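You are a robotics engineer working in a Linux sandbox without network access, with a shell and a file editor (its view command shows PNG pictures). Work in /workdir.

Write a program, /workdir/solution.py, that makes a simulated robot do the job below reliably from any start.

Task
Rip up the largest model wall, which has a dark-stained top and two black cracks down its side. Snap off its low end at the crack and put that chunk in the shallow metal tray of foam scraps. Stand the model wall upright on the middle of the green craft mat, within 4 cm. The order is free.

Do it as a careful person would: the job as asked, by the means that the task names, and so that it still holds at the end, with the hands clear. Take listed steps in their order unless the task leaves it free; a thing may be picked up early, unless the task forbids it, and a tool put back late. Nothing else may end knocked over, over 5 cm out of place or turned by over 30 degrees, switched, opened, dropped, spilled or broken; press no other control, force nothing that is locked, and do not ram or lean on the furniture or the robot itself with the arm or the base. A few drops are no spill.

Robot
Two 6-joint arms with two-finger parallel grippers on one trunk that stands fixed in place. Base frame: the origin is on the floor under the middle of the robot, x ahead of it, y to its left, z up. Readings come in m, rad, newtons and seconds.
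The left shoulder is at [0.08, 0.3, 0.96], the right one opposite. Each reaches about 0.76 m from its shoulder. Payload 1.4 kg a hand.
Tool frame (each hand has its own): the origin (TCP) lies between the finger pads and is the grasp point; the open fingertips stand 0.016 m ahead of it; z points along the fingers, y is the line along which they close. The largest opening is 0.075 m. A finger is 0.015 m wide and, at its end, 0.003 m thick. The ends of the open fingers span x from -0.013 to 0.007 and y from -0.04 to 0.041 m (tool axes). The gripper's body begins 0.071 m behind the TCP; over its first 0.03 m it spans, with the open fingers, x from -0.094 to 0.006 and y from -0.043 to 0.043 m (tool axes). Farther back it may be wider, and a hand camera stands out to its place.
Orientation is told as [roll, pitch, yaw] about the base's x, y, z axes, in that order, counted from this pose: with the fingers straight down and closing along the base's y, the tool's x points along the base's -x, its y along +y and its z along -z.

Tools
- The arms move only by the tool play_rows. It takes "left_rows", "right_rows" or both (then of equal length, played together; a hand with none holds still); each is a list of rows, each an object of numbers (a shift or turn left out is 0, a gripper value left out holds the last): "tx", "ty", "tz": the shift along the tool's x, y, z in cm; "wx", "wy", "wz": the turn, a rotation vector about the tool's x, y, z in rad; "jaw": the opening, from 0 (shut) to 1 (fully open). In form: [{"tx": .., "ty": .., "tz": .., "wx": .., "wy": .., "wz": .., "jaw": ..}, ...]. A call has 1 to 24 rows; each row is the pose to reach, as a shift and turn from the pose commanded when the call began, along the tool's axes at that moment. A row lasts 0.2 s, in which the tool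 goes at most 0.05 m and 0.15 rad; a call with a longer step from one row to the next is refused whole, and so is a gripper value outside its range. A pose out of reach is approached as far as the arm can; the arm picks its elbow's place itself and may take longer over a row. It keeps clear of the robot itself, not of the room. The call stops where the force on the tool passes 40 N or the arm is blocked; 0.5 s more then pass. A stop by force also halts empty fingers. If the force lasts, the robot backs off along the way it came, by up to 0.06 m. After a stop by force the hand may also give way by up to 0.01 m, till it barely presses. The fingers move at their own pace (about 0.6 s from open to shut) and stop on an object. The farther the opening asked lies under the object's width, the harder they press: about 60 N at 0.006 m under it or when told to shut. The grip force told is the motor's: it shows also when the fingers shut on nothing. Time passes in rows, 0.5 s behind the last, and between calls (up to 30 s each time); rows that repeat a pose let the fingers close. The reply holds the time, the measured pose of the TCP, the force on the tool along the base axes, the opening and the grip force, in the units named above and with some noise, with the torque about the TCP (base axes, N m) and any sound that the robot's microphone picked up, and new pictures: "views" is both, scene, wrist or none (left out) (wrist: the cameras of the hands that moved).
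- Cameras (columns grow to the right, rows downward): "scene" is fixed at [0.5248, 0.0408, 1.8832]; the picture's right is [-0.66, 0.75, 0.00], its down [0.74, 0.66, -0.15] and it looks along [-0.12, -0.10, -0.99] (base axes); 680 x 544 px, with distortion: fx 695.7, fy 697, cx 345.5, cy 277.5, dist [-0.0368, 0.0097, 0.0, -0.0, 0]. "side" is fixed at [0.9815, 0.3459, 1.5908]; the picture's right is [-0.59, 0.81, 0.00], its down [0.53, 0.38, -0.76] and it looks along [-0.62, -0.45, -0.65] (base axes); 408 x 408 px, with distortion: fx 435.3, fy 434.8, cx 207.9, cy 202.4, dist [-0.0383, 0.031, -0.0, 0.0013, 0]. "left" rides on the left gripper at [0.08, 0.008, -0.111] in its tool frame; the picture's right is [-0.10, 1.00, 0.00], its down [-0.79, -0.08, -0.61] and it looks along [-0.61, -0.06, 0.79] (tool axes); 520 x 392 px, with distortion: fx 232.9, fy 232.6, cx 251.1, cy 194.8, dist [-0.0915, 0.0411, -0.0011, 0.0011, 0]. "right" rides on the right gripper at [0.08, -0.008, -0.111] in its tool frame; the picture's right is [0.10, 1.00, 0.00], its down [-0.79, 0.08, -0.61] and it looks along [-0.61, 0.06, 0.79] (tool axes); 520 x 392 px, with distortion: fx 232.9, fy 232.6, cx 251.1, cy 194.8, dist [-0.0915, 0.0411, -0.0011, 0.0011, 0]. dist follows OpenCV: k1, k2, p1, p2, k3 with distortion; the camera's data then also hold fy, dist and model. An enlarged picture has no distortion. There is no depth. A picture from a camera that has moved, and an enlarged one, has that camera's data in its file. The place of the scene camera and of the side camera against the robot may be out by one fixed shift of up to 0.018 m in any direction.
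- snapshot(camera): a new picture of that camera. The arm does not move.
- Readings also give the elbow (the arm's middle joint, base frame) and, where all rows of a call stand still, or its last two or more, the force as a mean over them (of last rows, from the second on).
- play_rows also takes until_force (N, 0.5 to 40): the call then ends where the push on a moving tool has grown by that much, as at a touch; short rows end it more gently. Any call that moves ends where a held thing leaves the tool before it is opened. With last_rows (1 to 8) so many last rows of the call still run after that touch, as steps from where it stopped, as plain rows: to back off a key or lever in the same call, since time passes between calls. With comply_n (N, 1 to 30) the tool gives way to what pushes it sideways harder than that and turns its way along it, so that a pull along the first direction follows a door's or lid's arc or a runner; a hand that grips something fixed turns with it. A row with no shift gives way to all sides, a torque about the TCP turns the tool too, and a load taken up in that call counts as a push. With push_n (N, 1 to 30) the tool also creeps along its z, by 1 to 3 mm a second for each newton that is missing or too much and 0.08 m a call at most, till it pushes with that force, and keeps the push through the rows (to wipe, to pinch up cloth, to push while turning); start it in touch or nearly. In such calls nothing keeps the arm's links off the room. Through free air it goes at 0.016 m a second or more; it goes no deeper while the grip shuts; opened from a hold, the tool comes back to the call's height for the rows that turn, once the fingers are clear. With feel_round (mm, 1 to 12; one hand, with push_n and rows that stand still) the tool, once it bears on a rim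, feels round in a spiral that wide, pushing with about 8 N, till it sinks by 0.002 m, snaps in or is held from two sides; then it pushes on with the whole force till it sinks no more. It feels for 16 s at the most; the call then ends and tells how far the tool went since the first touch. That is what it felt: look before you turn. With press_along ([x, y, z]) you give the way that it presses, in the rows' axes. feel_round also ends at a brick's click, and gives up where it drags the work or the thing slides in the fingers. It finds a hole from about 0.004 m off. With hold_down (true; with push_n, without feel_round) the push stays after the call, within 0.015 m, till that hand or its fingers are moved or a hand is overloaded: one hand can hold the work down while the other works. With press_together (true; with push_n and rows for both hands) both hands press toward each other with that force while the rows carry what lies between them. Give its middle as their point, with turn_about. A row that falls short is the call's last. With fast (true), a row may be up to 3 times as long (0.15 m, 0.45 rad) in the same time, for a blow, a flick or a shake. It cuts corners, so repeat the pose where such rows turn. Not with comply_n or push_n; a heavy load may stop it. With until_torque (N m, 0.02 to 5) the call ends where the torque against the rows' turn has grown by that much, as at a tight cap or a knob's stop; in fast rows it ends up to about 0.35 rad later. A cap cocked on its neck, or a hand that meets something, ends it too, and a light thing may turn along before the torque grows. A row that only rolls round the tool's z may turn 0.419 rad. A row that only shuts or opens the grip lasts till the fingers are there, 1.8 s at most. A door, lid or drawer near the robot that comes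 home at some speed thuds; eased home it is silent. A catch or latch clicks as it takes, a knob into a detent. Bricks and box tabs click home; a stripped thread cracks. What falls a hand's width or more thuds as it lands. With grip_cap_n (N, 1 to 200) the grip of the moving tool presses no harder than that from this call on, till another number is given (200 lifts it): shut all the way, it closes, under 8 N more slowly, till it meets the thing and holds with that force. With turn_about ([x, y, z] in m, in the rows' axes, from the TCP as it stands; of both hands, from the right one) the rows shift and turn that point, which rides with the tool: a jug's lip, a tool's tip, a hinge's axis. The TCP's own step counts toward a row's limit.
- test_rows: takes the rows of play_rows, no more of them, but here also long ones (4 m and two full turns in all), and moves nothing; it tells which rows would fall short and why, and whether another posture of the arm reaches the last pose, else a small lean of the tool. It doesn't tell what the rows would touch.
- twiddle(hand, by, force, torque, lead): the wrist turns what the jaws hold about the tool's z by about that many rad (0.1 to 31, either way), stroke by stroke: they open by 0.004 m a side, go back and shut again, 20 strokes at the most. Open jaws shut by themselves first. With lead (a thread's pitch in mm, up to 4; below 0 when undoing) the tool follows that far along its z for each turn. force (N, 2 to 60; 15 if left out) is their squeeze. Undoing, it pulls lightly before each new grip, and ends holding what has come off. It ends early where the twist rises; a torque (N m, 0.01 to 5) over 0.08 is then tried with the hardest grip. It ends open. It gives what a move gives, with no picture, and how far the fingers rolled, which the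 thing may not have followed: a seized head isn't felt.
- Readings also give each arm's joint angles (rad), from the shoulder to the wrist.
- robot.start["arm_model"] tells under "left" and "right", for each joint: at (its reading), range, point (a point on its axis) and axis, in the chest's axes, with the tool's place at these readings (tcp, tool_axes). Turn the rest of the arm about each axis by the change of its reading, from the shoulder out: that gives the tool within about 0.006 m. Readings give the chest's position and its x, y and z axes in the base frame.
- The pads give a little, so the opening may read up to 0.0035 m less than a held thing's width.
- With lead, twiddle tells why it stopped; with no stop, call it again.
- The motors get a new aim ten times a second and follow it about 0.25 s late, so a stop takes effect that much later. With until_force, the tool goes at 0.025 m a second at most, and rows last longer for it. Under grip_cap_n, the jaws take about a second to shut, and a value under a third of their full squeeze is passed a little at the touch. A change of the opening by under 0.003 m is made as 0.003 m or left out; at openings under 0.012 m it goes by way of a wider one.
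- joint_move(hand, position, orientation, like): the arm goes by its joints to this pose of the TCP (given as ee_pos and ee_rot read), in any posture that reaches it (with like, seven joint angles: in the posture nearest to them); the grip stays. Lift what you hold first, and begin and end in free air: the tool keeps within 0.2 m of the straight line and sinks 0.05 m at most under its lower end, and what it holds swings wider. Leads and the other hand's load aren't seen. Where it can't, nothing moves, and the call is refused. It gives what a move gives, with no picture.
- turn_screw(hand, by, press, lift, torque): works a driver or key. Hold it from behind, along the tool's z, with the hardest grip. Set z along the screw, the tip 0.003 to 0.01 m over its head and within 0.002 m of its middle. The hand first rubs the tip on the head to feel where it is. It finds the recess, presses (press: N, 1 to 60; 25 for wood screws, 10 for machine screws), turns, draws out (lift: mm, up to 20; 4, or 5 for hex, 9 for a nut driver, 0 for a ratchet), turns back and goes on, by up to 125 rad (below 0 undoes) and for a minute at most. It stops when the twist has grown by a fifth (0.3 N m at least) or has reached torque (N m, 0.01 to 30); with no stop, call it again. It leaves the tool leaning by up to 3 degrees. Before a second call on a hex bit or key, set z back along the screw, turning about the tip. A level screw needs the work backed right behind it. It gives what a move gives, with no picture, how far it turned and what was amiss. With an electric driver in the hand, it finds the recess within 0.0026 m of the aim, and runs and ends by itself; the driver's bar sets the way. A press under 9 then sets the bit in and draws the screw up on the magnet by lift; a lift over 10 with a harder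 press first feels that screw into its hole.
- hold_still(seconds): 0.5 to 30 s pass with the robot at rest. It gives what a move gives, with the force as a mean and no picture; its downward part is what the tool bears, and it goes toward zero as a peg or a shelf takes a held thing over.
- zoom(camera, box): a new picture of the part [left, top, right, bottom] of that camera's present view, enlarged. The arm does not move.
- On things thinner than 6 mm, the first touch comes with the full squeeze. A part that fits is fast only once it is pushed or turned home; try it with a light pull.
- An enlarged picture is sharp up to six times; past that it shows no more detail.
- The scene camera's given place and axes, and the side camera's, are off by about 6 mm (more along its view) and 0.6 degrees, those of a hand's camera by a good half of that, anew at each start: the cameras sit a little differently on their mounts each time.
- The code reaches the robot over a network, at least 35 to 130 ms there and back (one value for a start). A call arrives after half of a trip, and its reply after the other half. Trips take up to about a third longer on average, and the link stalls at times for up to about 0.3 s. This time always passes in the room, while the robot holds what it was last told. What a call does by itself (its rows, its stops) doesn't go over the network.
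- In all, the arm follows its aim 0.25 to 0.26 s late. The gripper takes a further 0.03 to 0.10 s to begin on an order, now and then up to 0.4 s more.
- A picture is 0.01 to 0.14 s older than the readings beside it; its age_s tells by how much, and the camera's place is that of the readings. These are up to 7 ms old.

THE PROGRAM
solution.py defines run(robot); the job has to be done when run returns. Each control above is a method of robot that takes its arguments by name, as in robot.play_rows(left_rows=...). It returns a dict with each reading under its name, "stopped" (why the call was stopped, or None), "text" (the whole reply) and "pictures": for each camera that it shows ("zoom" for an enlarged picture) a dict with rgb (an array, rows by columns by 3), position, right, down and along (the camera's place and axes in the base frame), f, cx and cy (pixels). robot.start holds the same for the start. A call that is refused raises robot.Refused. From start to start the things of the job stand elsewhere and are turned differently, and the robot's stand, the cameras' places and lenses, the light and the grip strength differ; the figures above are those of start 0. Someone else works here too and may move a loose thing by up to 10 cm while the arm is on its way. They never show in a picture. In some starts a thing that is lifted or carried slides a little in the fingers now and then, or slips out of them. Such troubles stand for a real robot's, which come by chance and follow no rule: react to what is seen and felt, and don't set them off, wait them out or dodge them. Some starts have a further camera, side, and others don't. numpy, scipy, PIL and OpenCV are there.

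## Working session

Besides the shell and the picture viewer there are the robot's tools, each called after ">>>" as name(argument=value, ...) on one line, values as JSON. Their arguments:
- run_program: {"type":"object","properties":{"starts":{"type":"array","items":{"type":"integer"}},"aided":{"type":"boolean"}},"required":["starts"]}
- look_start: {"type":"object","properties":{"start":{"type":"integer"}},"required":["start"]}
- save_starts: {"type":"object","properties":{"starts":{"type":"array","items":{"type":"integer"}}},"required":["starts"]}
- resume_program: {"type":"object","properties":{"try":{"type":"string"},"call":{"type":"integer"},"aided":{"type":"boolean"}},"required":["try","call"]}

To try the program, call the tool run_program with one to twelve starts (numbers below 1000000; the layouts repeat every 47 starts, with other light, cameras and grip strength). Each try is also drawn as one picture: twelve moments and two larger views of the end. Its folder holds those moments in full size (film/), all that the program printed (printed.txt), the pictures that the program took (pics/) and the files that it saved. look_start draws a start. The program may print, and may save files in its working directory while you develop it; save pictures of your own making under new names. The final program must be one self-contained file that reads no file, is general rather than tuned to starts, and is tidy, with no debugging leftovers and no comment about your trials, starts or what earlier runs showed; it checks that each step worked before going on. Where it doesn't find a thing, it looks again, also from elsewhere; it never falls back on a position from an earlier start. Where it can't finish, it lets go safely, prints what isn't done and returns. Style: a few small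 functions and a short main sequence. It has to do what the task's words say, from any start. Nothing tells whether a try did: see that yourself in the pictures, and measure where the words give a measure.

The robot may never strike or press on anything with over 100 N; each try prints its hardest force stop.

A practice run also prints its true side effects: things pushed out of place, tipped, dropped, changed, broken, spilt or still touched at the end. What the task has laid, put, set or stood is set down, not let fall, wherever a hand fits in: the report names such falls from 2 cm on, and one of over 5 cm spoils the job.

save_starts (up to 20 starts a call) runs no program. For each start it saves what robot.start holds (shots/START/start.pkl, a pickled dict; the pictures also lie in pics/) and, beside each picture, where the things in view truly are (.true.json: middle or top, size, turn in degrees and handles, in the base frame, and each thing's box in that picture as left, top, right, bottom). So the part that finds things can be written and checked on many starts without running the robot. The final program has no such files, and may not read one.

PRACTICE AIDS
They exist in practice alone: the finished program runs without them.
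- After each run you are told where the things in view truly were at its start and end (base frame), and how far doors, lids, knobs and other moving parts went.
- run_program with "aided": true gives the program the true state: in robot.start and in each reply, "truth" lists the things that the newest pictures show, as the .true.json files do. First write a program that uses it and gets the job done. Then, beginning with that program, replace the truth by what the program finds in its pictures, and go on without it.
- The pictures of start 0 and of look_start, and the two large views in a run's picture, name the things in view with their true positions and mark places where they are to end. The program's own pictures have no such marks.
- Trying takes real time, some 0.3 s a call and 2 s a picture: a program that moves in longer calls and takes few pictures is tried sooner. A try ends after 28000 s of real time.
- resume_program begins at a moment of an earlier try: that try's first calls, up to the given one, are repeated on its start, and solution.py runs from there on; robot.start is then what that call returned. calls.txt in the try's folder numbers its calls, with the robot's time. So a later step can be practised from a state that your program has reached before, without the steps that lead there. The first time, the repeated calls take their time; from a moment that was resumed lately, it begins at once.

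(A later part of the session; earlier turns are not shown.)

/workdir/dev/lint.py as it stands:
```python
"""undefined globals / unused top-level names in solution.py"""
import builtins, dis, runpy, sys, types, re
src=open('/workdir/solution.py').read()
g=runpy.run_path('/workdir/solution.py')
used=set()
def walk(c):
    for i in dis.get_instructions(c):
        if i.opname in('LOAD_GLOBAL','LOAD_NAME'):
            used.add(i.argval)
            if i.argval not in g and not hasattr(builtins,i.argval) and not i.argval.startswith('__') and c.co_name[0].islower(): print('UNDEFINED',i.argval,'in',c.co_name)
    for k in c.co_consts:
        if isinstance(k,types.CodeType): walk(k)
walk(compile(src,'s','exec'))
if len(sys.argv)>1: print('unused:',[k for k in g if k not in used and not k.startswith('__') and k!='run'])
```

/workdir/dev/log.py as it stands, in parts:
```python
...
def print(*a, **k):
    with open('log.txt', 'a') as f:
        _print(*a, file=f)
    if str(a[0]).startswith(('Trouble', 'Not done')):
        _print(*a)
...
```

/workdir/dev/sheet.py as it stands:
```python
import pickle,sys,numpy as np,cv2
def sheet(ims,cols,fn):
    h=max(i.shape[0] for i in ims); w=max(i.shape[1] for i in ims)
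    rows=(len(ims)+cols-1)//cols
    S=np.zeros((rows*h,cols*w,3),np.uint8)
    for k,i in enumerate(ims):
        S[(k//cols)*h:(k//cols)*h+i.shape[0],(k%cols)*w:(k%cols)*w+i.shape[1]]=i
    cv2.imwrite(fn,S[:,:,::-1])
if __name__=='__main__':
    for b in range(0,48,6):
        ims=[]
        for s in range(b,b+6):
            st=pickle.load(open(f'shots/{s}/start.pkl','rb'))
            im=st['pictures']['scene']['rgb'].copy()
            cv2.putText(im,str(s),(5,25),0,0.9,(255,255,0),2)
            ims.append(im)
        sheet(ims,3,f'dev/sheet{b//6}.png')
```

```bash
cd /workdir && ls runs/075_start144 runs/075_start144/film runs/075_start144/pics; cat runs/075_start144/log.txt; echo ------; cat runs/075_start151/log.txt; cat dev/model.txt | cut -c1-200
```

```text
runs/075_start144:
calls.txt
film
film.png
log.txt
pics
printed.txt
solution.py

runs/075_start144/film:
00_0s.png
01_14s.png
02_32s.png
03_50s.png
04_68s.png
05_92s.png
06_112s.png
07_143s.png
08_176s.png
09_193s.png
10_229s.png
11_259s.png

runs/075_start144/pics:
000_left.json
000_left.png
000_right.json
000_right.png
000_scene.json
000_scene.png
000_side.json
000_side.png
006_scene.json
006_scene.png
007_right.json
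007_right.png
008_left.json
008_left.png
009_scene.json
009_scene.png
012_left.json
012_left.png
016_scene.json
016_scene.png
018_left.json
018_left.png
021_left.json
021_left.png
024_scene.json
024_scene.png
027_right.json
027_right.png
029_right.json
029_right.png
043_scene.json
043_scene.png
044_right.json
044_right.png
045_left.json
045_left.png
046_scene.json
046_scene.png
049_left.json
049_left.png
051_left.json
051_left.png
076_scene.json
076_scene.png
077_scene.json
077_scene.png
079_right.json
079_right.png
082_right.json
082_right.png
090_left.json
090_left.png
094_left.json
094_left.png
097_left.json
097_left.png
102_left.json
102_left.png
139_scene.json
139_scene.png
141_left.json
141_left.png
154_scene.json
154_scene.png
155_scene.json
155_scene.png
158_right.json
158_right.png
160_right.json
160_right.png
162_right.json
162_right.png
167_scene.json
167_scene.png
169_right.json
169_right.png
172_right.json
172_right.png
183_scene.json
183_scene.png
184_side.json
184_side.png
186_right.json
186_right.png
190_left.json
190_left.png
196_scene.json
196_scene.png
197_side.json
197_side.png
199_right.json
199_right.png
203_left.json
203_left.png
  t=0
mat 0.52 [ 555 -250  863] [ 0  0 98]
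  t=6
wall 0.96 [ 509 -143  864] [ 1 -1 -8]
plan left [180  55] -1.03 take lean 0 askew 0 put lean 0 heading 93
   cal left 0.51 [-1.25 -1.25 -1.5 ]
  left eye 0.86 [ 506 -170  889] [-1 -3 -7]
  t=14
wall 0.96 [ 509 -143  864] [ 1 -1 -8]
   cal left 0.55 [ 1.5 -1.5 -2.5]
  left eye 0.89 [ 508 -174  892] [-2 -3 -6]
  left eye 0.89 [ 514 -173  890] [-2 -4 -6]
  t=28
wall 0.96 [ 509 -143  864] [ 1 -1 -8]
plan right [180  15] -1.12 take lean -0 askew 0 put lean 0 heading 103
   cal right 0.90 [-3.25 -2.   -0.75]
  right eye 0.88 [ 518 -137  866] [ 3 -3 -8]
   cal right 0.91 [-2.5 -3.   1. ]
  right eye 0.86 [ 517 -135  867] [ 3 -3 -7]
   !! 54.2 ['right'] ['stopped in row 17 (right hand): the held thing left the tool; the commanded pose is now the measured one']
Trouble: stopped in row 17 (right hand): the held thing left the tool; the commanded pose is now the measured one
  t=60
mat 0.52 [ 560 -250  863] [ 0  0 99]
  t=60
wall 0.96 [ 441 -150  863] [  0   0 -45]
plan left [180  55] -1.03 take lean 0 askew 0 put lean 0 heading 93
  left eye 0.87 [ 440 -182  890] [ -1  -6 -44]
  left eye 0.88 [ 440 -183  891] [ -2  -7 -44]
   carried [ 2.  3. 41.]
   sink [-7 -3 -8 -1 -7 -4 -4 -5 -1  0] lag 12 5.2 6.8 90.1
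  t=91
wall 0.96 [ 424 -151  863] [  0   1 -88]
  t=97
tray 0.83 [482 162 881] [0 0 0]
  right eye 0.92 [ 437 -147  862] [  5   0 -87]
  right eye 0.86 [ 436 -145  863] [  6   1 -88]
  left eye 0.88 [ 431 -179  885] [  0  -3 -92]
  left eye 0.83 [ 430 -175  883] [  2  -4 -91]
  left eye 0.83 [ 426 -176  884] [  2  -5 -91]
  left eye 0.83 [ 425 -177  887] [  2  -6 -90]
  probe -96.9 0.1 19.7: 0.0297
  probe -94.8 -1.3 19.8: 0.0297
  probe -93.2 -2.3 18.9: 0.0297
  probe -90.5 -3.6 20.1: 0.0297
  probe -87.4 -1.3 21.2: 0.0357
  probe -85.4 -1.8 21.7: 0.036
   !! 153.1 ['left', 'right'] ['heard: pop']
  lifted 13 rise 14
  drawn 35 0.036
  t=161
tray 0.74 [482 162 881] [0 0 0]
hand [464 162 888] [180  25 180]
  tray eye 0.53 [489 142 893] [0 0 3]
   sink [-4 -4 -5 -3  0] lag 14 7.4 58.1 178.0
  t=179
chunk 0.60 [491 144 863] [ 0  0 -1]
  t=183
wall 0.97 [ 427 -151  863] [  0   0 -90]
plan right [ 0 30] -0.01 take lean 0 askew 0 put lean 0 heading 180
  right eye 0.89 [ 442 -146  862] [  3   1 -89]
  right eye 0.20 [ 439 -162  868] [ -3  -8 -91]
  right eye 0.37 [ 450 -142  859] [  7   6 -82]
Trouble: the wall is not where it was
  t=202
wall 0.97 [ 468 -203  863] [  0   0 -86]
plan right [ 0 30] -0.01 take lean -0 askew 0 put lean 0 heading 180
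  right eye 0.91 [ 481 -200  862] [  3   0 -86]
  right eye 0.88 [ 479 -198  860] [  3   0 -86]
   !! 222.6 ['right'] ['stopped in row 6 (right hand): the held thing left the tool; the commanded pose is now the measured one']
Trouble: stopped in row 6 (right hand): the held thing left the tool; the commanded pose is now the measured one
  t=229
wall 0.44 [411  40 863] [   0    0 -170]
wall 0.48 [ 554 -198  863] [ -1   0 104]
wall 0.57 [654  61 863] [   0   -1 -151]
wall 0.50 [ 575 -145  863] [  2   0 103]
Trouble: the wall is not in sight
  t=244
wall 0.45 [409  41 863] [  -1    0 -170]
wall 0.49 [ 554 -198  863] [ -1   0 104]
wall 0.28 [ 510 -360  863] [  -3    2 -142]
wall 0.46 [512 -80 862] [   0   -1 -151]
Trouble: the wall is not in sight
Not done: practice cut
------
  t=0
mat 0.43 [ 670 -140  863] [ 0  0 98]
  t=7
wall 0.98 [597 -72 863] [ 0  0 11]
plan left [180  55] -2.29 take lean -0 askew 18 put lean 0 heading 93
   cal left 0.80 [-1.25  2.75 -1.25]
  left eye 0.80 [598 -72 852] [ 2 -1 11]
   cal left 0.72 [-0.5  3.  -2.5]
  left eye 0.83 [599 -72 852] [ 2 -1 11]
   carried [-3.  0. 44.]
   sink [-7 -4 -7 -5 -5 -5 -3 -3 -1] lag 12 2.0 9.0 41.4
  t=42
wall 0.97 [537 -25 863] [  0   0 -87]
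  t=49
tray 0.90 [620 264 881] [ 0  0 92]
   cal right 0.81 [-1.   -2.5  -3.25]
  right eye 0.87 [534 -27 867] [  5   1 -86]
   cal right 0.84 [-0.75 -2.   -3.5 ]
  right eye 0.85 [536 -23 869] [  7   3 -86]
  left eye 0.88 [524 -38 854] [ -5   0 -91]
  left eye 0.88 [519 -39 862] [ -4   0 -90]
  left eye 0.85 [527 -37 857] [ -4   0 -91]
  left eye 0.85 [527 -39 858] [ -4  -1 -90]
  probe -95.8 -2.8 20.2: 0.0289
  probe -94.4 -2.9 19.8: 0.0289
  probe -90.6 -4.5 23.4: 0.0289
  probe -90.3 -3.5 24.1: 0.0289
  probe -87.9 -2.1 26.4: 0.0289
  probe -86.9 -1.2 25.0: 0.03
  probe -86.1 -1.0 24.9: 0.0293
  probe -85.9 -0.7 24.5: 0.0289
  probe -84.8 -0.0 21.6: 0.0289
  probe -83.0 1.0 19.2: 0.0355
  probe -81.4 1.4 19.7: 0.0359
   !! 123.4 ['left', 'right'] ['heard: pop']
  lifted 19 rise 5
  drawn 18 0.0359
Trouble: the low end did not come away
   sink [-6 -6 -3 -3  0] lag 14 5.5 9.2 129.9
   sink [0 0] lag 11 4.6 7.9 132.5
  t=146
mat 0.43 [ 670 -140  863] [ 0  0 98]
  t=146
wall 0.98 [543 -25 863] [  0   0 -88]
plan right [ 0 55] -0.03 take lean 0 askew 0 put lean 0 heading 180
  right eye 0.69 [533 -62 877] [ -3  -5 -80]
Trouble: the wall is not where it was
  t=172
wall 0.98 [543 -25 863] [  0   0 -88]
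plan right [ 0 55] -0.03 take lean 0 askew 0 put lean 0 heading 180
  right eye 0.70 [535 -32 870] [  1   0 -83]
Trouble: the wall is not where it was
  t=197
wall 0.98 [543 -25 863] [  0   0 -88]
plan right [ 0 45] -0.73 take lean 0 askew -10 put lean 0 heading 180
  right eye 0.90 [538 -25 867] [  4   2 -86]
  right eye 0.89 [538 -23 868] [  4   3 -86]
   carried [-2.  1. 45.]
   sink [-9 -1 -1  0] lag 8 4.5 8.9 233.5
  t=234
wall 0.98 [ 679 -130  863] [  0   0 178]
  t=239
chunk 0.57 [533  54 863] [  0   0 -16]
  t=239
tray 0.90 [620 264 881] [ 0  0 92]
hand [527  56 879] [180  25 160]
   sink [-1 -6 -3 -3  0] lag 15 7.3 0.1 249.3
  picked 0.0094
  t=254
tray 0.90 [620 264 881] [ 0  0 92]
hand [608 250 888] [-180   35 -130]
  tray eye 0.59 [612 262 870] [ 0  0 92]
   sink [-5 -1 -4  0  0] lag 9 5.0 56.1 264.6
  t=266
chunk 0.63 [603 245 863] [  0   0 -32]
  t=270
wall 0.98 [ 679 -130  863] [  0   0 178]
STAINS = """
|+----+-:::..:.   :.                 =@- :--=-:..: ..:.:.-:.-   . :*%*-:::.::::::|
|+=----::::..:.   :-                 :#%.:-===-:::. .:--=+*=-.:::..**%*==-:....::|
|%=----:::. ...   ::           .   .=**@+--=+*+-...:..:-+*%+-====-:+*%%**+:.  ..:|
|%=----:::..... ..-.     ....  .   .+%*----=+%%+..:-:::=###+-===--:-+%**%#+=:: .:|
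|+=---::::........:      .:.. .. .  -*- .-=+%%%=.:+*+==+@#%*==*+=--=%%**%*%%#%: .|
|=-----:::..:....::     .::.   .:-....  .--+%%%+:-%%%==+#%*+=++=+**%##%%%*%%##%+:|
|-------::..::::.:=     ...    :**::... ..:-++=::=###+=+*====%%%*%####%%#%*=%%*%=|
|-----::..:.-++: .=           .+%**+:::.  ....  .:%##%%%*-:*%%%%##**%%#@#*+=%%*%*|
|----:::..:-%#-: .-           +%*%*+-::+=....    .-%%##%+::+**++++==%%%##%*+*+==-|
|----:::.::-*@*:..:         .-#%-*==+-+**-=-:.    :+*%##%=-=::.....-*%###*%*+==-.|
|---::::::-=++=-:.+    ..:...%@+--==++%%%*==:.....:-=%%%%%==::.:::-:=**%#**%++=*=|
|==-:::-==%#+=--.:*.  .-==-..*+::-=+==+%@#**-:=*+=...:*%#%*+-:-=*=::=***%+:=+-:+*|
|+=--:===+*++=-=-++::.:===:.....:--==+*#@###--*%%+...:--+++=:::*%*:+-*%%+-. :=.:=|
|-=-:-==-+==-==*##+==--=:.....::-=-:=%#@##%%=+%%%=. ..::---:-:.+**..-+++=: .::  :|
|==--========+**@@%++---....  .:---:-*###*=+-=+++=.  .----:.:: .:. .==++-  ...  :|
|*+---=-===-=%**@@+=+*-.....  .:-::-:*%+++--::::.    .----:..:.    .====:       :|
|%+---=-:---=##*%#-.::.......  ......+%=-::. ..       ...     .    .-::..      ..|
|*=--:==-:::=*+*+*: .  ......   .    :+-:...                       .:...       ..|
"""
RELIEF = """
|445666784014453678966653355|
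|545555652012232231444324344|
|555554544202222231253322333|
|565443432223232332045441464|
|564333324567535565466554987|
|553323336899869998889856977|
"""
```

View /workdir/runs/075_start144/film.png

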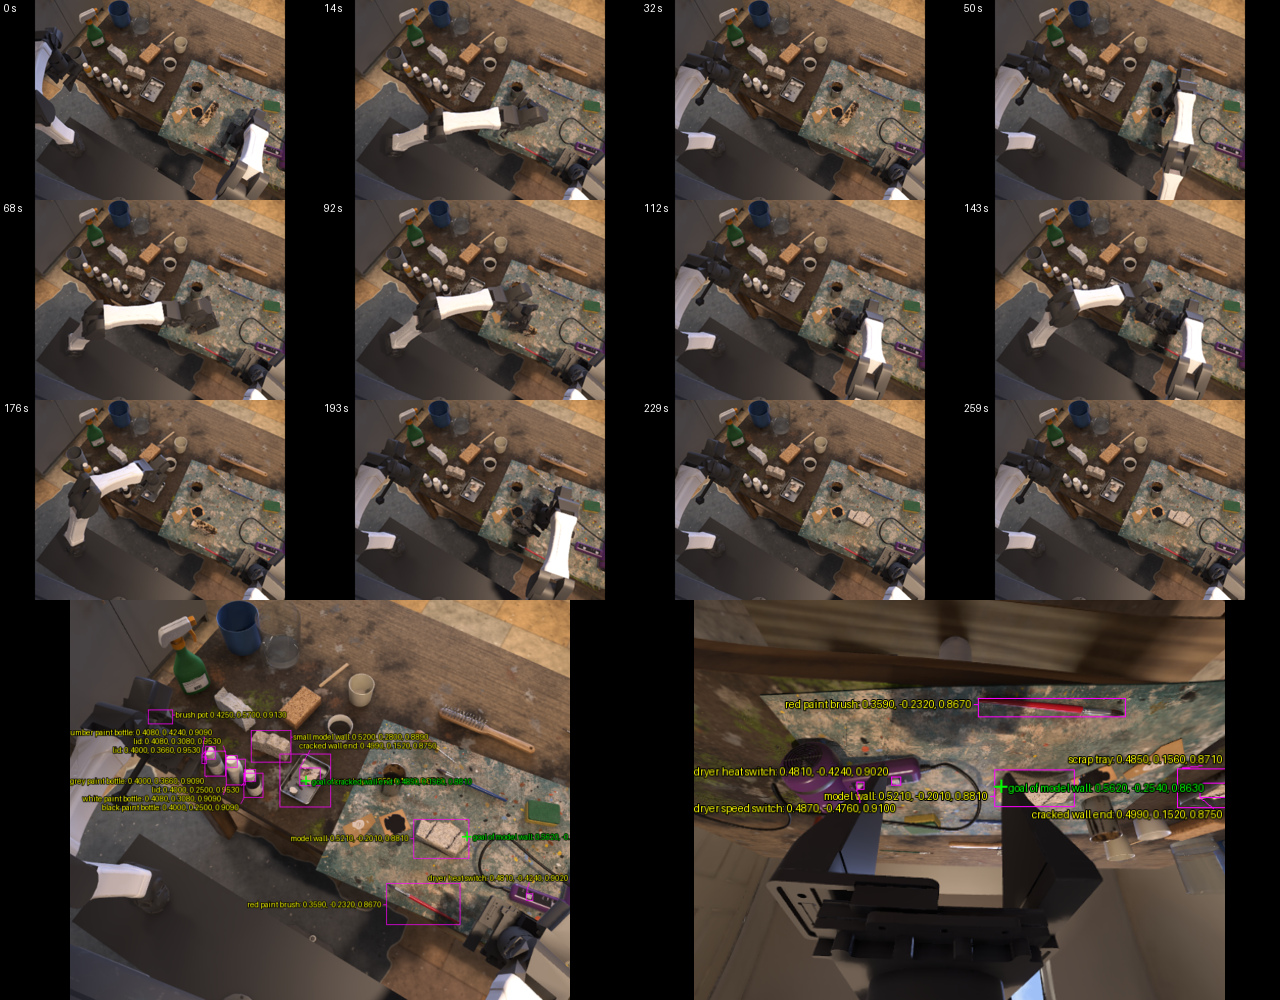

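View /workdir/runs/075_start151/film.png

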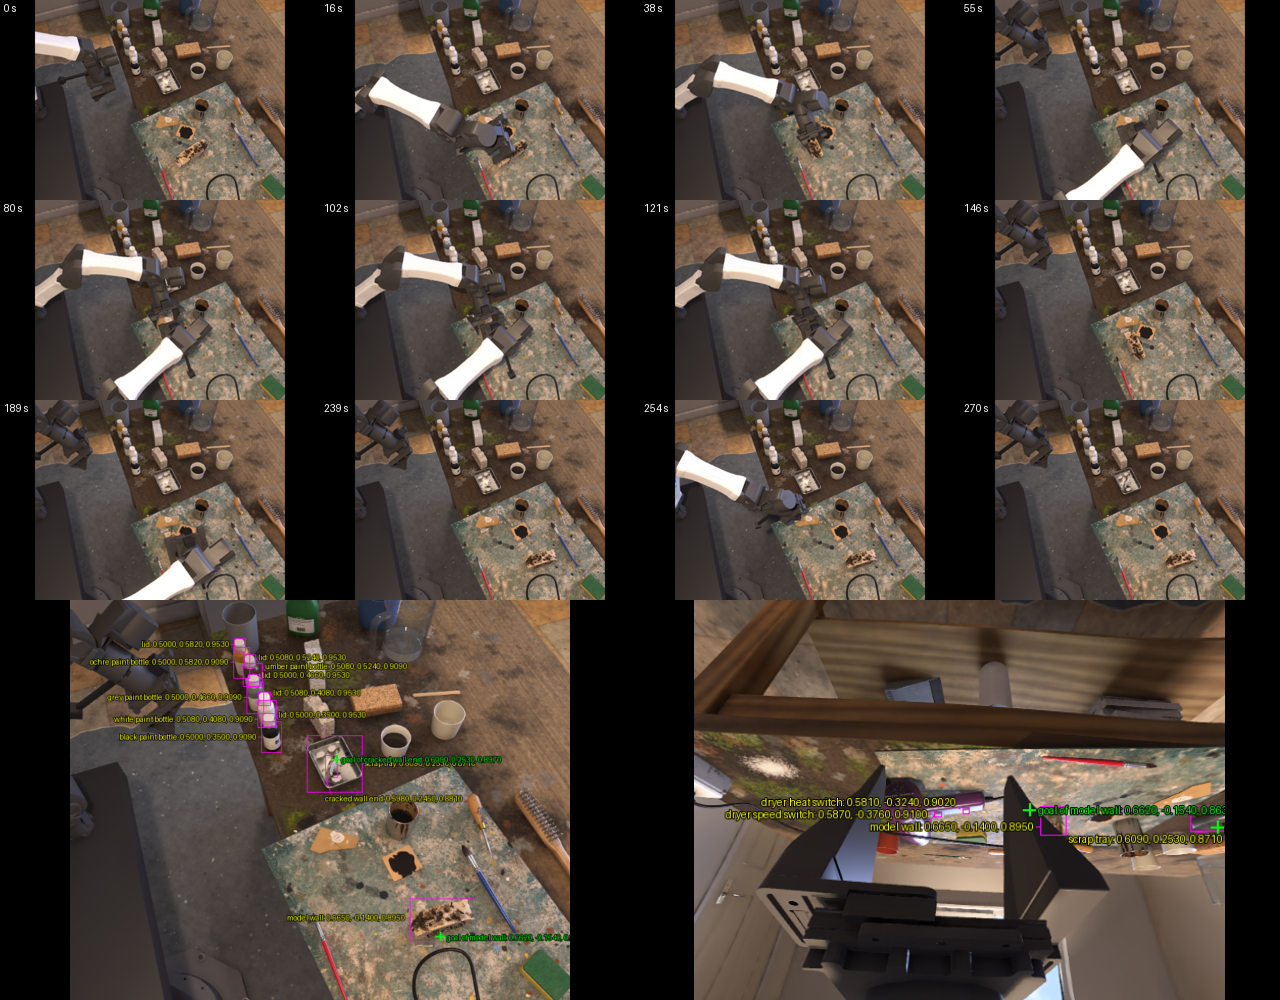

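```bash
cd /workdir && ls runs/075_start151/pics | grep scene.png; cat dev/show.py; grep -n "" runs/075_start151/calls.txt | cut -c1-160 | sed -n 60,135p
```

```text
000_scene.png
006_scene.png
009_scene.png
039_scene.png
040_scene.png
135_scene.png
136_scene.png
144_scene.png
152_scene.png
173_scene.png
174_scene.png
175_scene.png
187_scene.png
202_scene.png
203_scene.png
import sys; sys.path.insert(0,'/workdir/dev')
from sheet import sheet
import cv2,glob
cols=int(sys.argv[1]); H=int(sys.argv[2])
fs=sys.argv[3:]
ims=[]
for f in fs:
    i=cv2.imread(f)[:,:,::-1]
    i=cv2.resize(i,None,fx=H/i.shape[0],fy=H/i.shape[0],interpolation=cv2.INTER_AREA if H<i.shape[0] else cv2.INTER_CUBIC)
    cv2.putText(i,f.split('/')[-1][:-4],(4,16),0,0.55,(255,255,0),1)
    ims.append(i)
sheet(ims,cols,'/workdir/dev/tmp.png')
60:60 85.3 s play_rows
61:61 86.1 s play_rows
62:62 87.1 s play_rows
63:63 88.1 s play_rows
64:64 88.9 s play_rows
65:65 89.9 s play_rows
66:66 90.8 s play_rows
67:67 91.6 s play_rows
68:68 92.6 s play_rows
69:69 93.6 s play_rows
70:70 94.4 s play_rows
71:71 95.3 s play_rows
72:72 96.5 s play_rows
73:73 97.3 s play_rows
74:74 98.3 s play_rows
75:75 99.3 s play_rows
76:76 100.1 s play_rows
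77:77 101.0 s play_rows
78:78 102.0 s play_rows
79:79 102.8 s play_rows
80:80 103.8 s play_rows
81:81 104.8 s play_rows
82:82 105.6 s play_rows
83:83 106.5 s play_rows
84:84 107.5 s play_rows
85:85 108.3 s play_rows
86:86 109.7 s play_rows
87:87 110.7 s play_rows
88:88 111.5 s play_rows
89:89 113.1 s play_rows
90:90 113.9 s play_rows
91:91 115.1 s play_rows
92:92 116.3 s play_rows
93:93 117.5 s play_rows
94:94 118.7 s play_rows
95:95 119.8 s play_rows
96:96 121.0 s play_rows
97:97 122.2 s play_rows
98:98 123.4 s play_rows
99:99 126.0 s play_rows
100:100 126.8 s play_rows
101:101 127.5 s play_rows
102:102 128.3 s play_rows
103:103 129.1 s play_rows
104:104 129.9 s play_rows
105:105 130.9 s play_rows
106:106 131.7 s play_rows
107:107 132.5 s play_rows
108:108 133.5 s play_rows
109:109 135.5 s play_rows
110:110 139.4 s play_rows
111:111 141.5 s play_rows
112:112 145.7 s play_rows
113:113 145.8 s snapshot
114:114 146.7 s snapshot
115:115 163.5 s play_rows
116:116 163.5 s snapshot
117:117 165.7 s play_rows
118:118 166.4 s play_rows
119:119 167.4 s play_rows
120:120 172.0 s play_rows
121:121 172.1 s snapshot
122:122 188.7 s play_rows
123:123 188.8 s snapshot
124:124 190.9 s play_rows
125:125 191.7 s play_rows
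126:126 192.7 s play_rows
127:127 197.3 s play_rows
128:128 197.3 s snapshot
129:129 213.2 s play_rows
130:130 213.2 s snapshot
131:131 215.4 s play_rows
132:132 215.4 s snapshot
133:133 216.3 s play_rows
134:134 217.9 s play_rows
135:135 218.7 s play_rows
```

```bash
cd /workdir && python3 - <<'E'
import cv2,numpy as np
d='runs/075_start151/pics/'
ims=[]
for n in ['000','039','135','173','175','187','203']:
    i=cv2.imread(d+n+'_scene.png')
    h,w=i.shape[:2]
    c=i[int(h*0.45):int(h*0.9),int(w*0.45):int(w*0.8)]
    c=cv2.resize(c,(380,390),interpolation=cv2.INTER_CUBIC)
    cv2.putText(c,n,(4,16),0,0.55,(0,255,255),1)
    ims.append(c)
ims.append(0*c)
cv2.imwrite('dev/tmp.png',np.vstack([np.hstack(ims[:4]),np.hstack(ims[4:])]))
E
cat runs/075_start151/printed.txt | tail -30
```

```text
Trouble: the low end did not come away
Trouble: the wall is not where it was
Trouble: the wall is not where it was
```

View /workdir/dev/tmp.png

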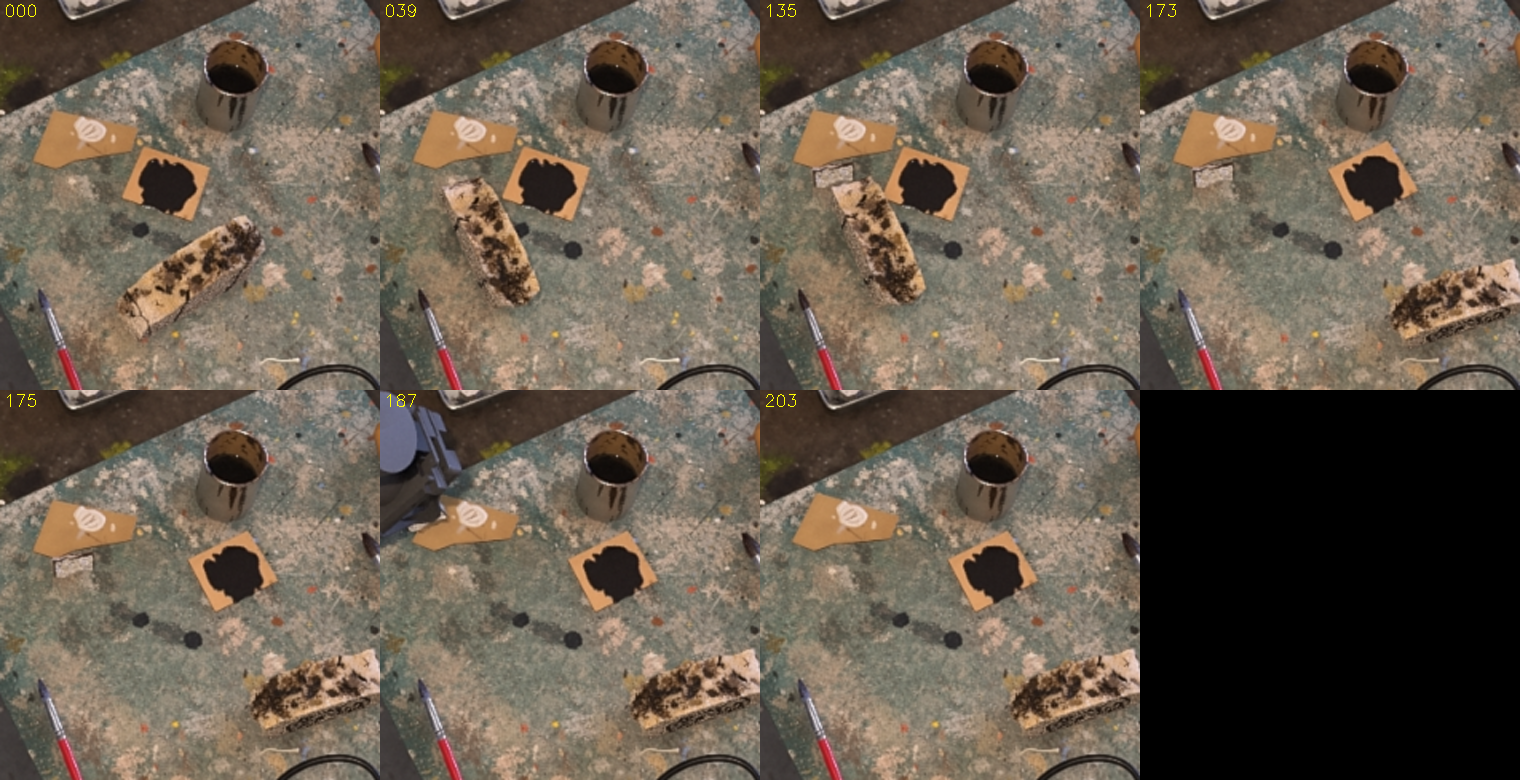

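```bash
cd /workdir && grep -h "drawn" runs/06[2-9]*/log.txt runs/07*/log.txt runs/06[2-9]*/printed.txt 2>/dev/null | awk '{print $2}' | sort -n | tr '\n' ' '; echo; ls runs/071_start136/pics | grep png | tail -12; ls runs/071_start126/pics | grep png | tail -8; python3 - <<'E'
import cv2,numpy as np,json
d='runs/075_start144/pics/'
ims=[]
import sys
for n,box in [('183_scene',(430,270,550,370)),('184_side',None),('186_right',None),('190_left',None)]:
    i=cv2.imread(d+n+'.png')
    print(n,i.shape)
    if box: i=i[box[1]:box[3],box[0]:box[2]]
    c=cv2.resize(i,(640,480),interpolation=cv2.INTER_CUBIC)
    cv2.putText(c,n,(4,16),0,0.55,(0,255,255),1)
    ims.append(c)
cv2.imwrite('dev/tmp.png',np.vstack([np.hstack(ims[:2]),np.hstack(ims[2:])]))
E
cat dev/rp.py; cat dev/log.py; cat dev/mkexp.sh; cat dev/x9.py
```

```text
18 30 30 30 31 31 31 32 33 33 33 33 34 34 34 34 34 34 35 35 35 35 35 35 35 35 35 35 35 35 36 36 36 36 36 36 36 36 36 36 36 36 36 36 36 37 37 37 37 37 37 37 38 38 39 40 40 
151_scene.png
152_side.png
154_right.png
159_left.png
164_scene.png
165_side.png
167_right.png
171_left.png
177_scene.png
178_side.png
180_right.png
184_left.png
150_scene.png
151_side.png
153_right.png
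158_left.png
163_scene.png
164_side.png
166_right.png
171_left.png
183_scene (544, 680, 3)
184_side (408, 408, 3)
186_right (392, 520, 3)
190_left (392, 520, 3)
import json,numpy as np,sys,cv2
sys.path.insert(0,'/workdir')
import solution as S
full=S.wall_skin(True); cut=S.wall_skin(False)
def load(n):
    d=json.load(open(n+'.json')); d={k:(np.array(v) if isinstance(v,list) else v) for k,v in d.items()}; d['rgb']=cv2.imread(n+'.png')[:,:,::-1].copy(); return d
def s(T): return f"{(T[:3,3]*1e3).round().astype(int)} {np.degrees(S.Rotation.from_matrix(T[:3,:3]).as_euler('xyz')).round().astype(int)}"
def draw(pic,T,skin,col=(0,255,0)):
    im=pic['rgb'].copy()
    P=S.pixel(pic,S.carry(T,skin[0]))
    for line in (P[0],P[-1],P[:,0],P[:,-1]):
        cv2.polylines(im,[line.round().astype(np.int32)],False,col,1)
    return im


_print = print
def print(*a, **k):
    with open('log.txt', 'a') as f:
        _print(*a, file=f)
    if str(a[0]).startswith(('Trouble', 'Not done')):
        _print(*a)
_views = views
def views(job):
    print('  t=%.0f' % job.readings['time_s'])
    return _views(job)
_let_go = let_go
class Quit(BaseException): pass
def let_go(job, keep_chunk):
    _let_go(job, keep_chunk)
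    job.troubles = getattr(job, 'troubles', 0) + 1
    if job.troubles > 4 or job.readings['time_s'] > 450: raise Quit
_run = run
def run(robot):
    try: _run(robot)
    except Quit: print('Not done: practice cut')
#!/bin/sh
# job code with only the prints matching $3 + a tail
cd /workdir; (cat dev/head.py dev/model.txt dev/body.py dev/${2:-job4.py} | python3 -c "
import sys,re
for l in sys.stdin:
    if '# DEBUG' in l and 'print(' in l and not re.search(sys.argv[1],l): l=re.match(' *',l).group()+'pass\n'
    sys.stdout.write(l)" "${3:-XXX}"; cat dev/$1) > solution.py; python3 -c "import ast;ast.parse(open('solution.py').read())"
python3 dev/lint.py


_print = print
def print(*a, **k):
    with open('log.txt', 'a') as f:
        _print(*a, file=f)
    if str(a[0]).startswith(('Trouble', 'Not done')):
        _print(*a)


_lay = lay_in_tray
def lay_in_tray(job):
    if not hasattr(job, 'dropped'):
        job.dropped = True
        k = int(job.readings['time_s'] * 10) % 3
        job.left.go(moved(job.left.aim, [0.01 * k, 0.03 * k, 0.012]))
        job.left.grip(0.7); job.left.grip(0)
        raise Mishap('practice drop')
    return _lay(job)
```

View /workdir/dev/tmp.png

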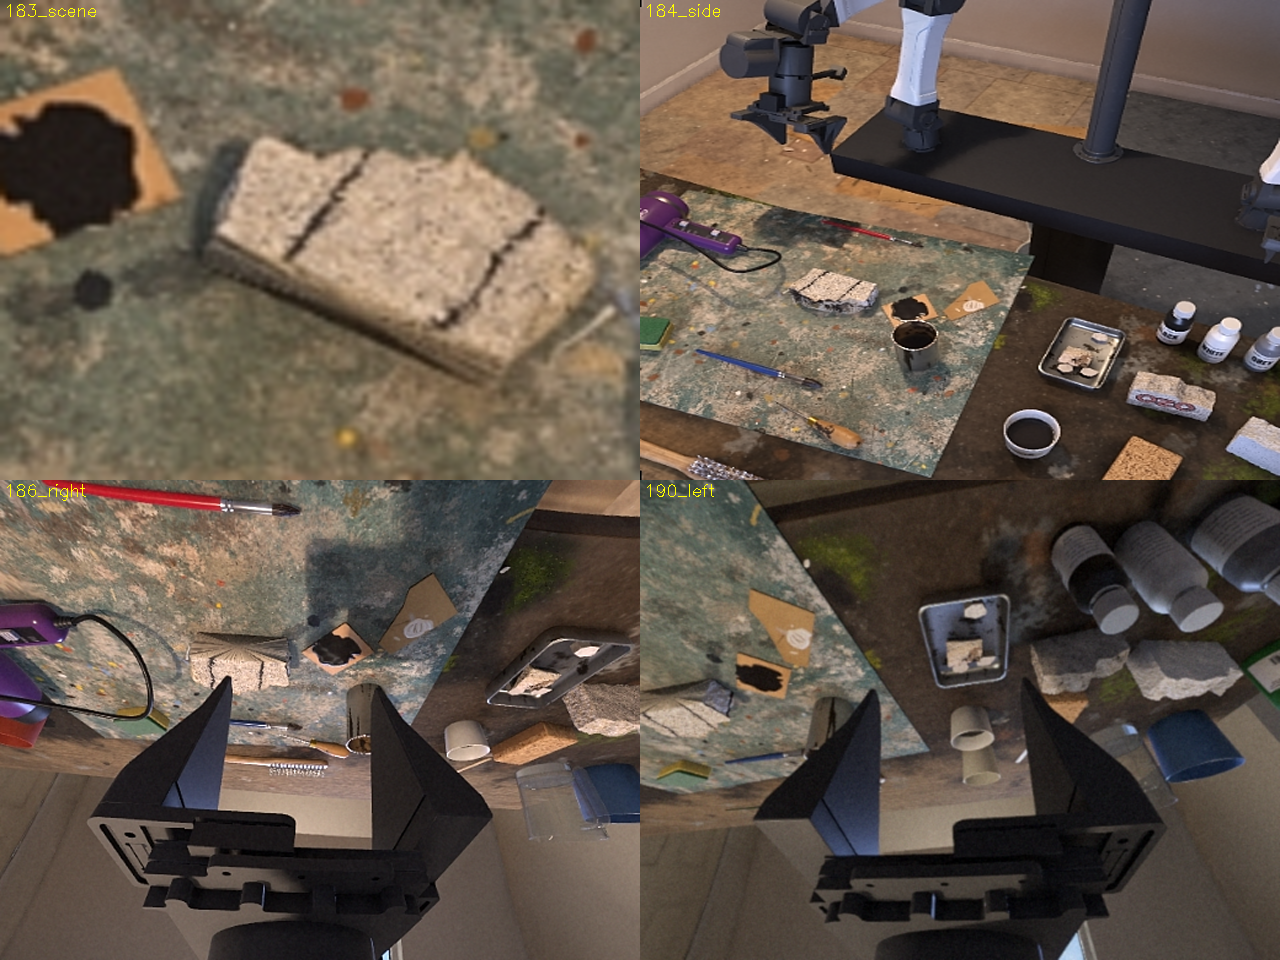

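```bash
cd /workdir && python3 - <<'E'
import cv2,numpy as np,json
ims=[]
for n,box in [('071_start136/pics/177_scene',(330,220,610,430)),('071_start136/pics/180_right',None),('071_start126/pics/163_scene',(330,220,610,430)),('071_start126/pics/166_right',None)]:
    i=cv2.imread('runs/'+n+'.png')
    if box: i=i[box[1]:box[3],box[0]:box[2]]
    c=cv2.resize(i,(640,480),interpolation=cv2.INTER_CUBIC)
    cv2.putText(c,n,(4,16),0,0.55,(0,255,255),1)
    ims.append(c)
cv2.imwrite('dev/tmp.png',np.vstack([np.hstack(ims[:2]),np.hstack(ims[2:])]))
E
ls dev; ls shots | head -70 | tr '\n' ' '; cat shots/0/pics/000_scene.true.json | head -c 1500
```

```text
a.png
arm.py
b.png
body.py
body_v1.py
body_v2.py
body_v3.py
body_v4.py
body_v5.py
body_v6.py
body_v7.py
build.sh
c.png
d.png
e.png
ed.py
exp1.py
exp10_tail.py
exp11_tail.py
exp12_tail.py
exp2.py
exp3.py
exp4.py
exp5.py
exp6.py
exp7.py
exp8.py
exp9.py
expbase.py
f.png
final.sh
finger.py
first.pkl
first_res.pkl
head.py
job1.py
job10.py
job11.py
job2.py
job3.py
job4.py
job5.py
job6.py
job7.py
job8.py
job9.py
kin.py
lint.py
log.py
mkexp.sh
mkmodel.py
mkset.py
model.txt
none.py
rb.py
reach.py
reach2.py
reg.pkl
rp.py
sfm.pkl
sfm.py
sheet.py
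sheet0.png
sheet1.png
sheet2.png
sheet3.png
sheet4.png
sheet5.png
sheet6.png
sheet7.png
show.py
sides.py
sim.txt
skin.pkl
skin.py
sol_062.py
sol_071.py
summ.py
t_121.py
t_122.py
t_123.py
t_136.py
t_chunk.py
t_chunk2.py
t_first.py
t_first2.py
t_first3.py
t_head.py
t_hold.py
t_k.py
t_k2.py
t_lean.py
t_lean2.py
t_mat.py
t_moved.py
t_off.py
t_patch.py
t_plan.py
t_planmove.py
t_rect.py
t_rim.py
t_sim.py
t_speed.py
t_tips.py
t_tips2.py
t_tr.py
t_wait.py
t_wall.py
tail.py
tmp.png
tour.py
truth.py
views.py
vision.py
x1.py
x10.py
x2.py
x3.py
x4.py
x5.py
x6.py
x7.py
x8.py
x9.py
x_base.py
0 1 10 11 12 13 14 15 16 17 18 19 2 20 21 22 23 24 25 26 27 28 29 3 30 31 32 33 34 35 36 37 38 39 4 40 41 42 43 44 45 46 47 48 49 5 50 51 52 53 54 55 56 57 58 59 6 7 8 9 {"time_s": 0.0, "things": [{"name": "cracked wall end", "centre": [0.461, -0.107, 0.881], "size": [0.014, 0.037, 0.034], "yaw": -20.0, "tilt": 4, "foot_top_z": [0.863, 0.9], "box": [297, 278, 317, 307]}, {"name": "scrap tray", "centre": [0.518, 0.143, 0.871], "size": [0.12, 0.085, 0.022], "yaw": 83.0, "tilt": 0, "foot_top_z": [0.86, 0.882], "box": [364, 388, 459, 487]}, {"name": "model wall", "centre": [0.521, -0.131, 0.896], "size": [0.122, 0.037, 0.064], "yaw": -20.0, "tilt": 4, "foot_top_z": [0.863, 0.93], "box": [225, 278, 308, 339]}, {"name": "middle of the craft mat", "top": [0.612, -0.254, 0.863], "size": [0.11, 0.11], "yaw": 90.0}, {"name": "red paint brush", "centre": [0.409, -0.232, 0.867], "size": [0.18, 0.009, 0.009], "yaw": 91.0, "tilt": 9, "foot_top_z": [0.86, 0.874], "box": [224, 174, 314, 250]}, {"name": "black paint bottle", "centre": [0.45, 0.25, 0.909], "size": [0.036, 0.036, 0.098], "yaw": 65.0, "tilt": 0, "foot_top_z": [0.86, 0.958], "box": [486, 437, 522, 469]}, {"name": "white paint bottle", "centre": [0.458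, 0.308, 0.909], "size": [0.036, 0.036, 0.098], "yaw": 77.0, "tilt": 0, "foot_top_z": [0.86, 0.958], "box": [512, 469, 551, 503]}, {"name": "grey paint bottle", "centre": [0.45, 0.366, 0.909], "size": [0.036, 0.036, 0.098], "yaw": 89.0, "tilt": 0, "foot_top_z": [0.86, 0.958], "box": [548, 491, 589, 528]}, {"name": "lid", "centre": [0.45, 0.25, 0.953], "size": [0.024, 0.024, 0.016], "yaw": 65.0, "tilt": 0, "foot_top_z": [0.945, 0.961], "box": [502, 44
```

View /workdir/dev/tmp.png

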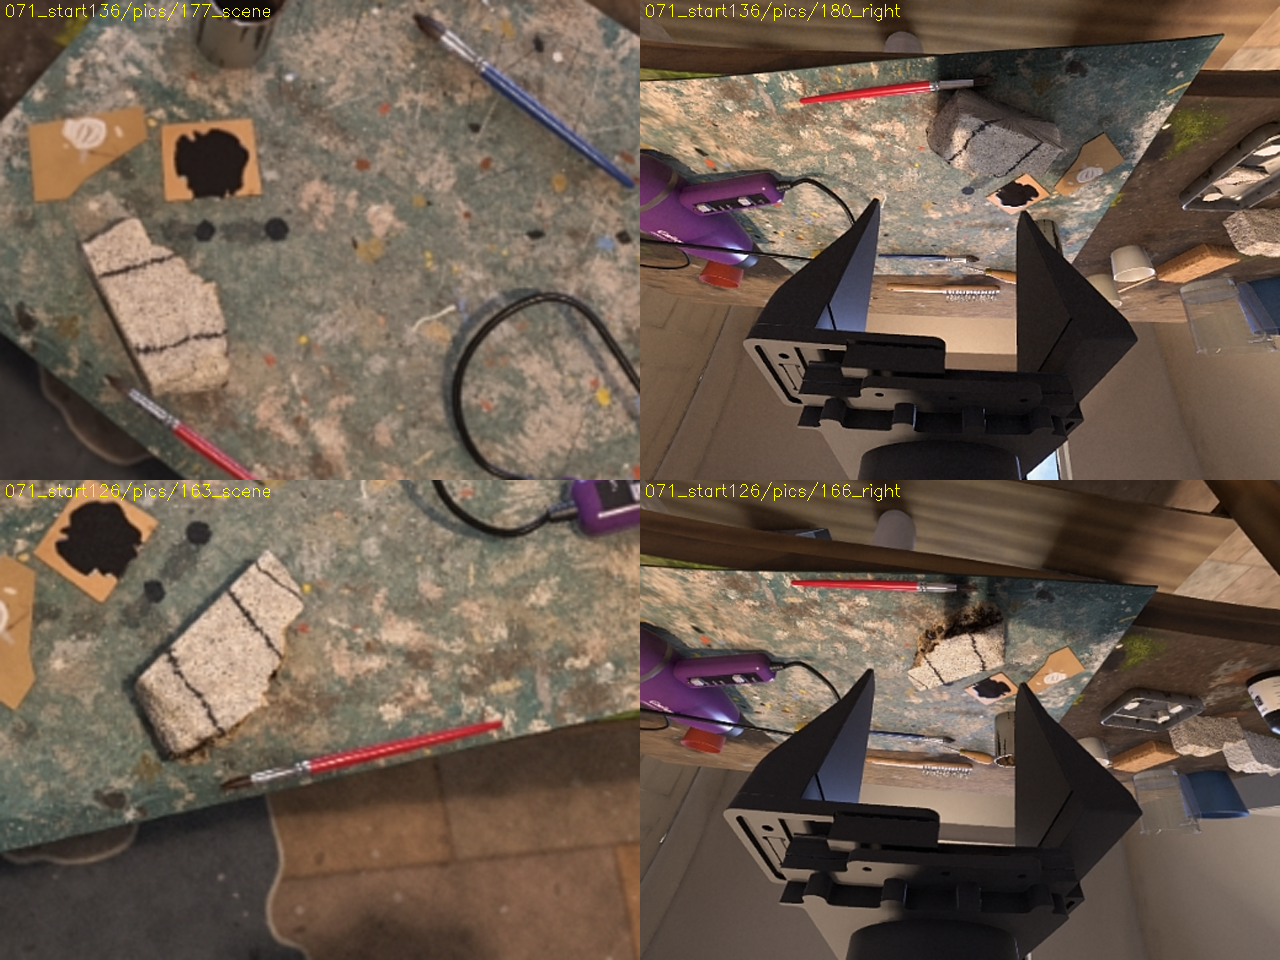

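```bash
cd /workdir && cat dev/sides.py; cat dev/mkmodel.py; cat dev/sheet.py; cat dev/truth.py; cat dev/build.sh dev/final.sh; nproc
```

```text
from views import *
import pickle
V=views(); C,cnt,P=pickle.load(open('sfm.pkl','rb'))
def samp(p,T,X):
    x=X@T[:3,:3].T+T[:3,3]; uv=(x[...,:2]/x[...,2:]*p['f']+[p['cx'],p['cy']]).astype(np.float32)
    return cv2.remap(p['rgb'],uv[...,0],uv[...,1],cv2.INTER_CUBIC).astype(np.float32)
xs=np.arange(-85,75,0.2)/1e3; zs=np.arange(75,-8,-0.2)/1e3
out=[]
for sgn,y in ((1,0.0185),(-1,-0.0185)):
    X=np.stack(np.broadcast_arrays(xs[None,:],y,zs[:,None]),-1)
    sc=[]
    for (p,W),T in zip(V,C):
        o=np.linalg.inv(T)[:3,3]-[0,0,0.03]; sc.append(sgn*o[1]/np.linalg.norm(o))
    idx=np.argsort(sc)[::-1][:6]; print(idx,np.array(sc)[idx].round(2))
    ims=[samp(V[i][0],C[i],X) for i in idx]; ims=[i/i[150:350,200:600].mean()*100 for i in ims]
    for im in (ims[0],np.mean(ims,0)):
        im=np.clip(im,0,255).astype(np.uint8).copy()
        for x in range(-80,80,10): cv2.line(im,((x+85)*5,0),((x+85)*5,8),(255,255,0)); cv2.putText(im,str(x),((x+85)*5,20),0,0.4,(255,255,0))
        for z in range(0,80,10): cv2.line(im,(0,(75-z)*5),(10,(75-z)*5),(255,255,0))
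        out.append(im)
from sheet import sheet
sheet(out,2,'tmp.png')
from views import *
import pickle
from scipy.ndimage import gaussian_filter,map_coordinates
from scipy.spatial import cKDTree
V,C=pickle.load(open('reg.pkl','rb')); P=(pickle.load(open('sfm.pkl','rb'))[2]-[-0.002,0.0003,0.0025])*1e3
PROFILE=np.array([(-71,0),(-68,16),(-62,30),(-41,44),(-22,52),(16,58),(46,53),(58,46)],float)
def surface(relief,rows,cols):
    """same construction as in the solution"""
    run=np.r_[0,np.cumsum(np.linalg.norm(np.diff(PROFILE,axis=0),axis=1))]
    s=np.linspace(1,run[-1],cols)
    x,z=(np.interp(s,run,c) for c in PROFILE.T)
    dx,dz=(gaussian_filter(np.gradient(c),cols/40) for c in (x,z))
    n=np.stack([-dz,0*s,dx],-1)/np.hypot(dx,dz)[:,None]
    y=np.linspace(-17,17,rows)[:,None]
    r,c=np.meshgrid(np.linspace(0,relief.shape[0]-1,rows),np.linspace(0,relief.shape[1]-1,cols),indexing='ij')
    return np.stack(np.broadcast_arrays(x,y,z),-1)+map_coordinates(relief,[r,c],order=1)[...,None]*n,np.broadcast_to(n,(rows,cols,3))
R,Cn=6,27
B,N=surface(np.zeros((R,Cn)),86,396)
P=P[np.abs(P[:,1])<17.3]
d,i=cKDTree(B.reshape(-1,3)).query(P); off=((P-B.reshape(-1,3)[i])*N.reshape(-1,3)[i]).sum(1); ok=d<7; i=i[ok]; off=off[ok]
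r=i//396*(R-1)/85; c=i%396*(Cn-1)/395
A=np.array([map_coordinates(np.eye(R*Cn)[k].reshape(R,Cn),[r,c],order=1) for k in range(R*Cn)]).T
I=np.eye(R*Cn).reshape(R,Cn,-1); Dm=np.r_[np.diff(I,axis=0).reshape(-1,R*Cn),np.diff(I,axis=1).reshape(-1,R*Cn)]*0.25
w=np.ones(len(off))
for _ in range(8):
    z=np.linalg.lstsq(np.r_[A*w[:,None],Dm],np.r_[off*w,np.zeros(len(Dm))],rcond=None)[0]; e=A@z-off; w=1/np.sqrt(1+(e/0.7)**2)
print('rms',off.std(),e.std(),z.min(),z.max())
rel=np.clip(np.round(z.reshape(R,Cn)+4),0,9).astype(int)
X,N=surface(z.reshape(R,Cn),86,396)
num=0;den=0
for (p,W),T in zip(V,C):
    g=np.log(cv2.cvtColor(p['rgb'],cv2.COLOR_RGB2GRAY).astype(np.float32)+12)
    x=X*1e-3@T[:3,:3].T+T[:3,3]; uv=(x[...,:2]/x[...,2:]*p['f']+[p['cx'],p['cy']]).astype(np.float32)
    a=cv2.remap(g,uv[...,0],uv[...,1],cv2.INTER_LINEAR,borderValue=np.nan)
    o=np.linalg.inv(T)[:3,3]*1e3-X; o/=np.linalg.norm(o,axis=-1,keepdims=True)
    w=np.clip((o*N).sum(-1)-0.3,0,1)**2*np.isfinite(a); a=np.nan_to_num(a,nan=4)
    num=num+w*(a-(w*a).sum()/w.sum()); den=den+w
tex=gaussian_filter(num/den,2.0,mode='nearest')[::5,::5]
lo,hi=np.percentile(tex,[0.5,90]); k=np.clip(np.round((hi-tex)/(hi-lo)*9),0,9).astype(int)
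SH=' .:-=+*%#@'
out='STAINS = """\n'+'\n'.join('|'+''.join(SH[v] for v in r)+'|' for r in k)+'\n"""\nRELIEF = """\n'+'\n'.join('|'+''.join(map(str,r))+'|' for r in rel)+'\n"""\n'
open('model.txt','w').write(out); print(out)
import pickle,sys,numpy as np,cv2
def sheet(ims,cols,fn):
    h=max(i.shape[0] for i in ims); w=max(i.shape[1] for i in ims)
    rows=(len(ims)+cols-1)//cols
    S=np.zeros((rows*h,cols*w,3),np.uint8)
    for k,i in enumerate(ims):
        S[(k//cols)*h:(k//cols)*h+i.shape[0],(k%cols)*w:(k%cols)*w+i.shape[1]]=i
    cv2.imwrite(fn,S[:,:,::-1])
if __name__=='__main__':
    for b in range(0,48,6):
        ims=[]
        for s in range(b,b+6):
            st=pickle.load(open(f'shots/{s}/start.pkl','rb'))
            im=st['pictures']['scene']['rgb'].copy()
            cv2.putText(im,str(s),(5,25),0,0.9,(255,255,0),2)
            ims.append(im)
        sheet(ims,3,f'dev/sheet{b//6}.png')
import json,pickle
def truth(s):
    T={}
    for c in ['left','right','side','scene']:
        for t in json.load(open(f'/workdir/shots/{s}/pics/000_{c}.true.json'))['things']: T[t['name']]=t
    return T
def start(s): return pickle.load(open(f'/workdir/shots/{s}/start.pkl','rb'))
cd /workdir; cat dev/head.py dev/model.txt dev/body.py dev/job11.py > solution.py; python3 -c "import solution"
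cd /workdir; cat dev/head.py dev/model.txt dev/body.py dev/job11.py | grep -v '# DEBUG' > solution.py; python3 dev/lint.py x; awk 'length>120{print FILENAME": "FNR" too long"}' solution.py; wc -l solution.py
2
```

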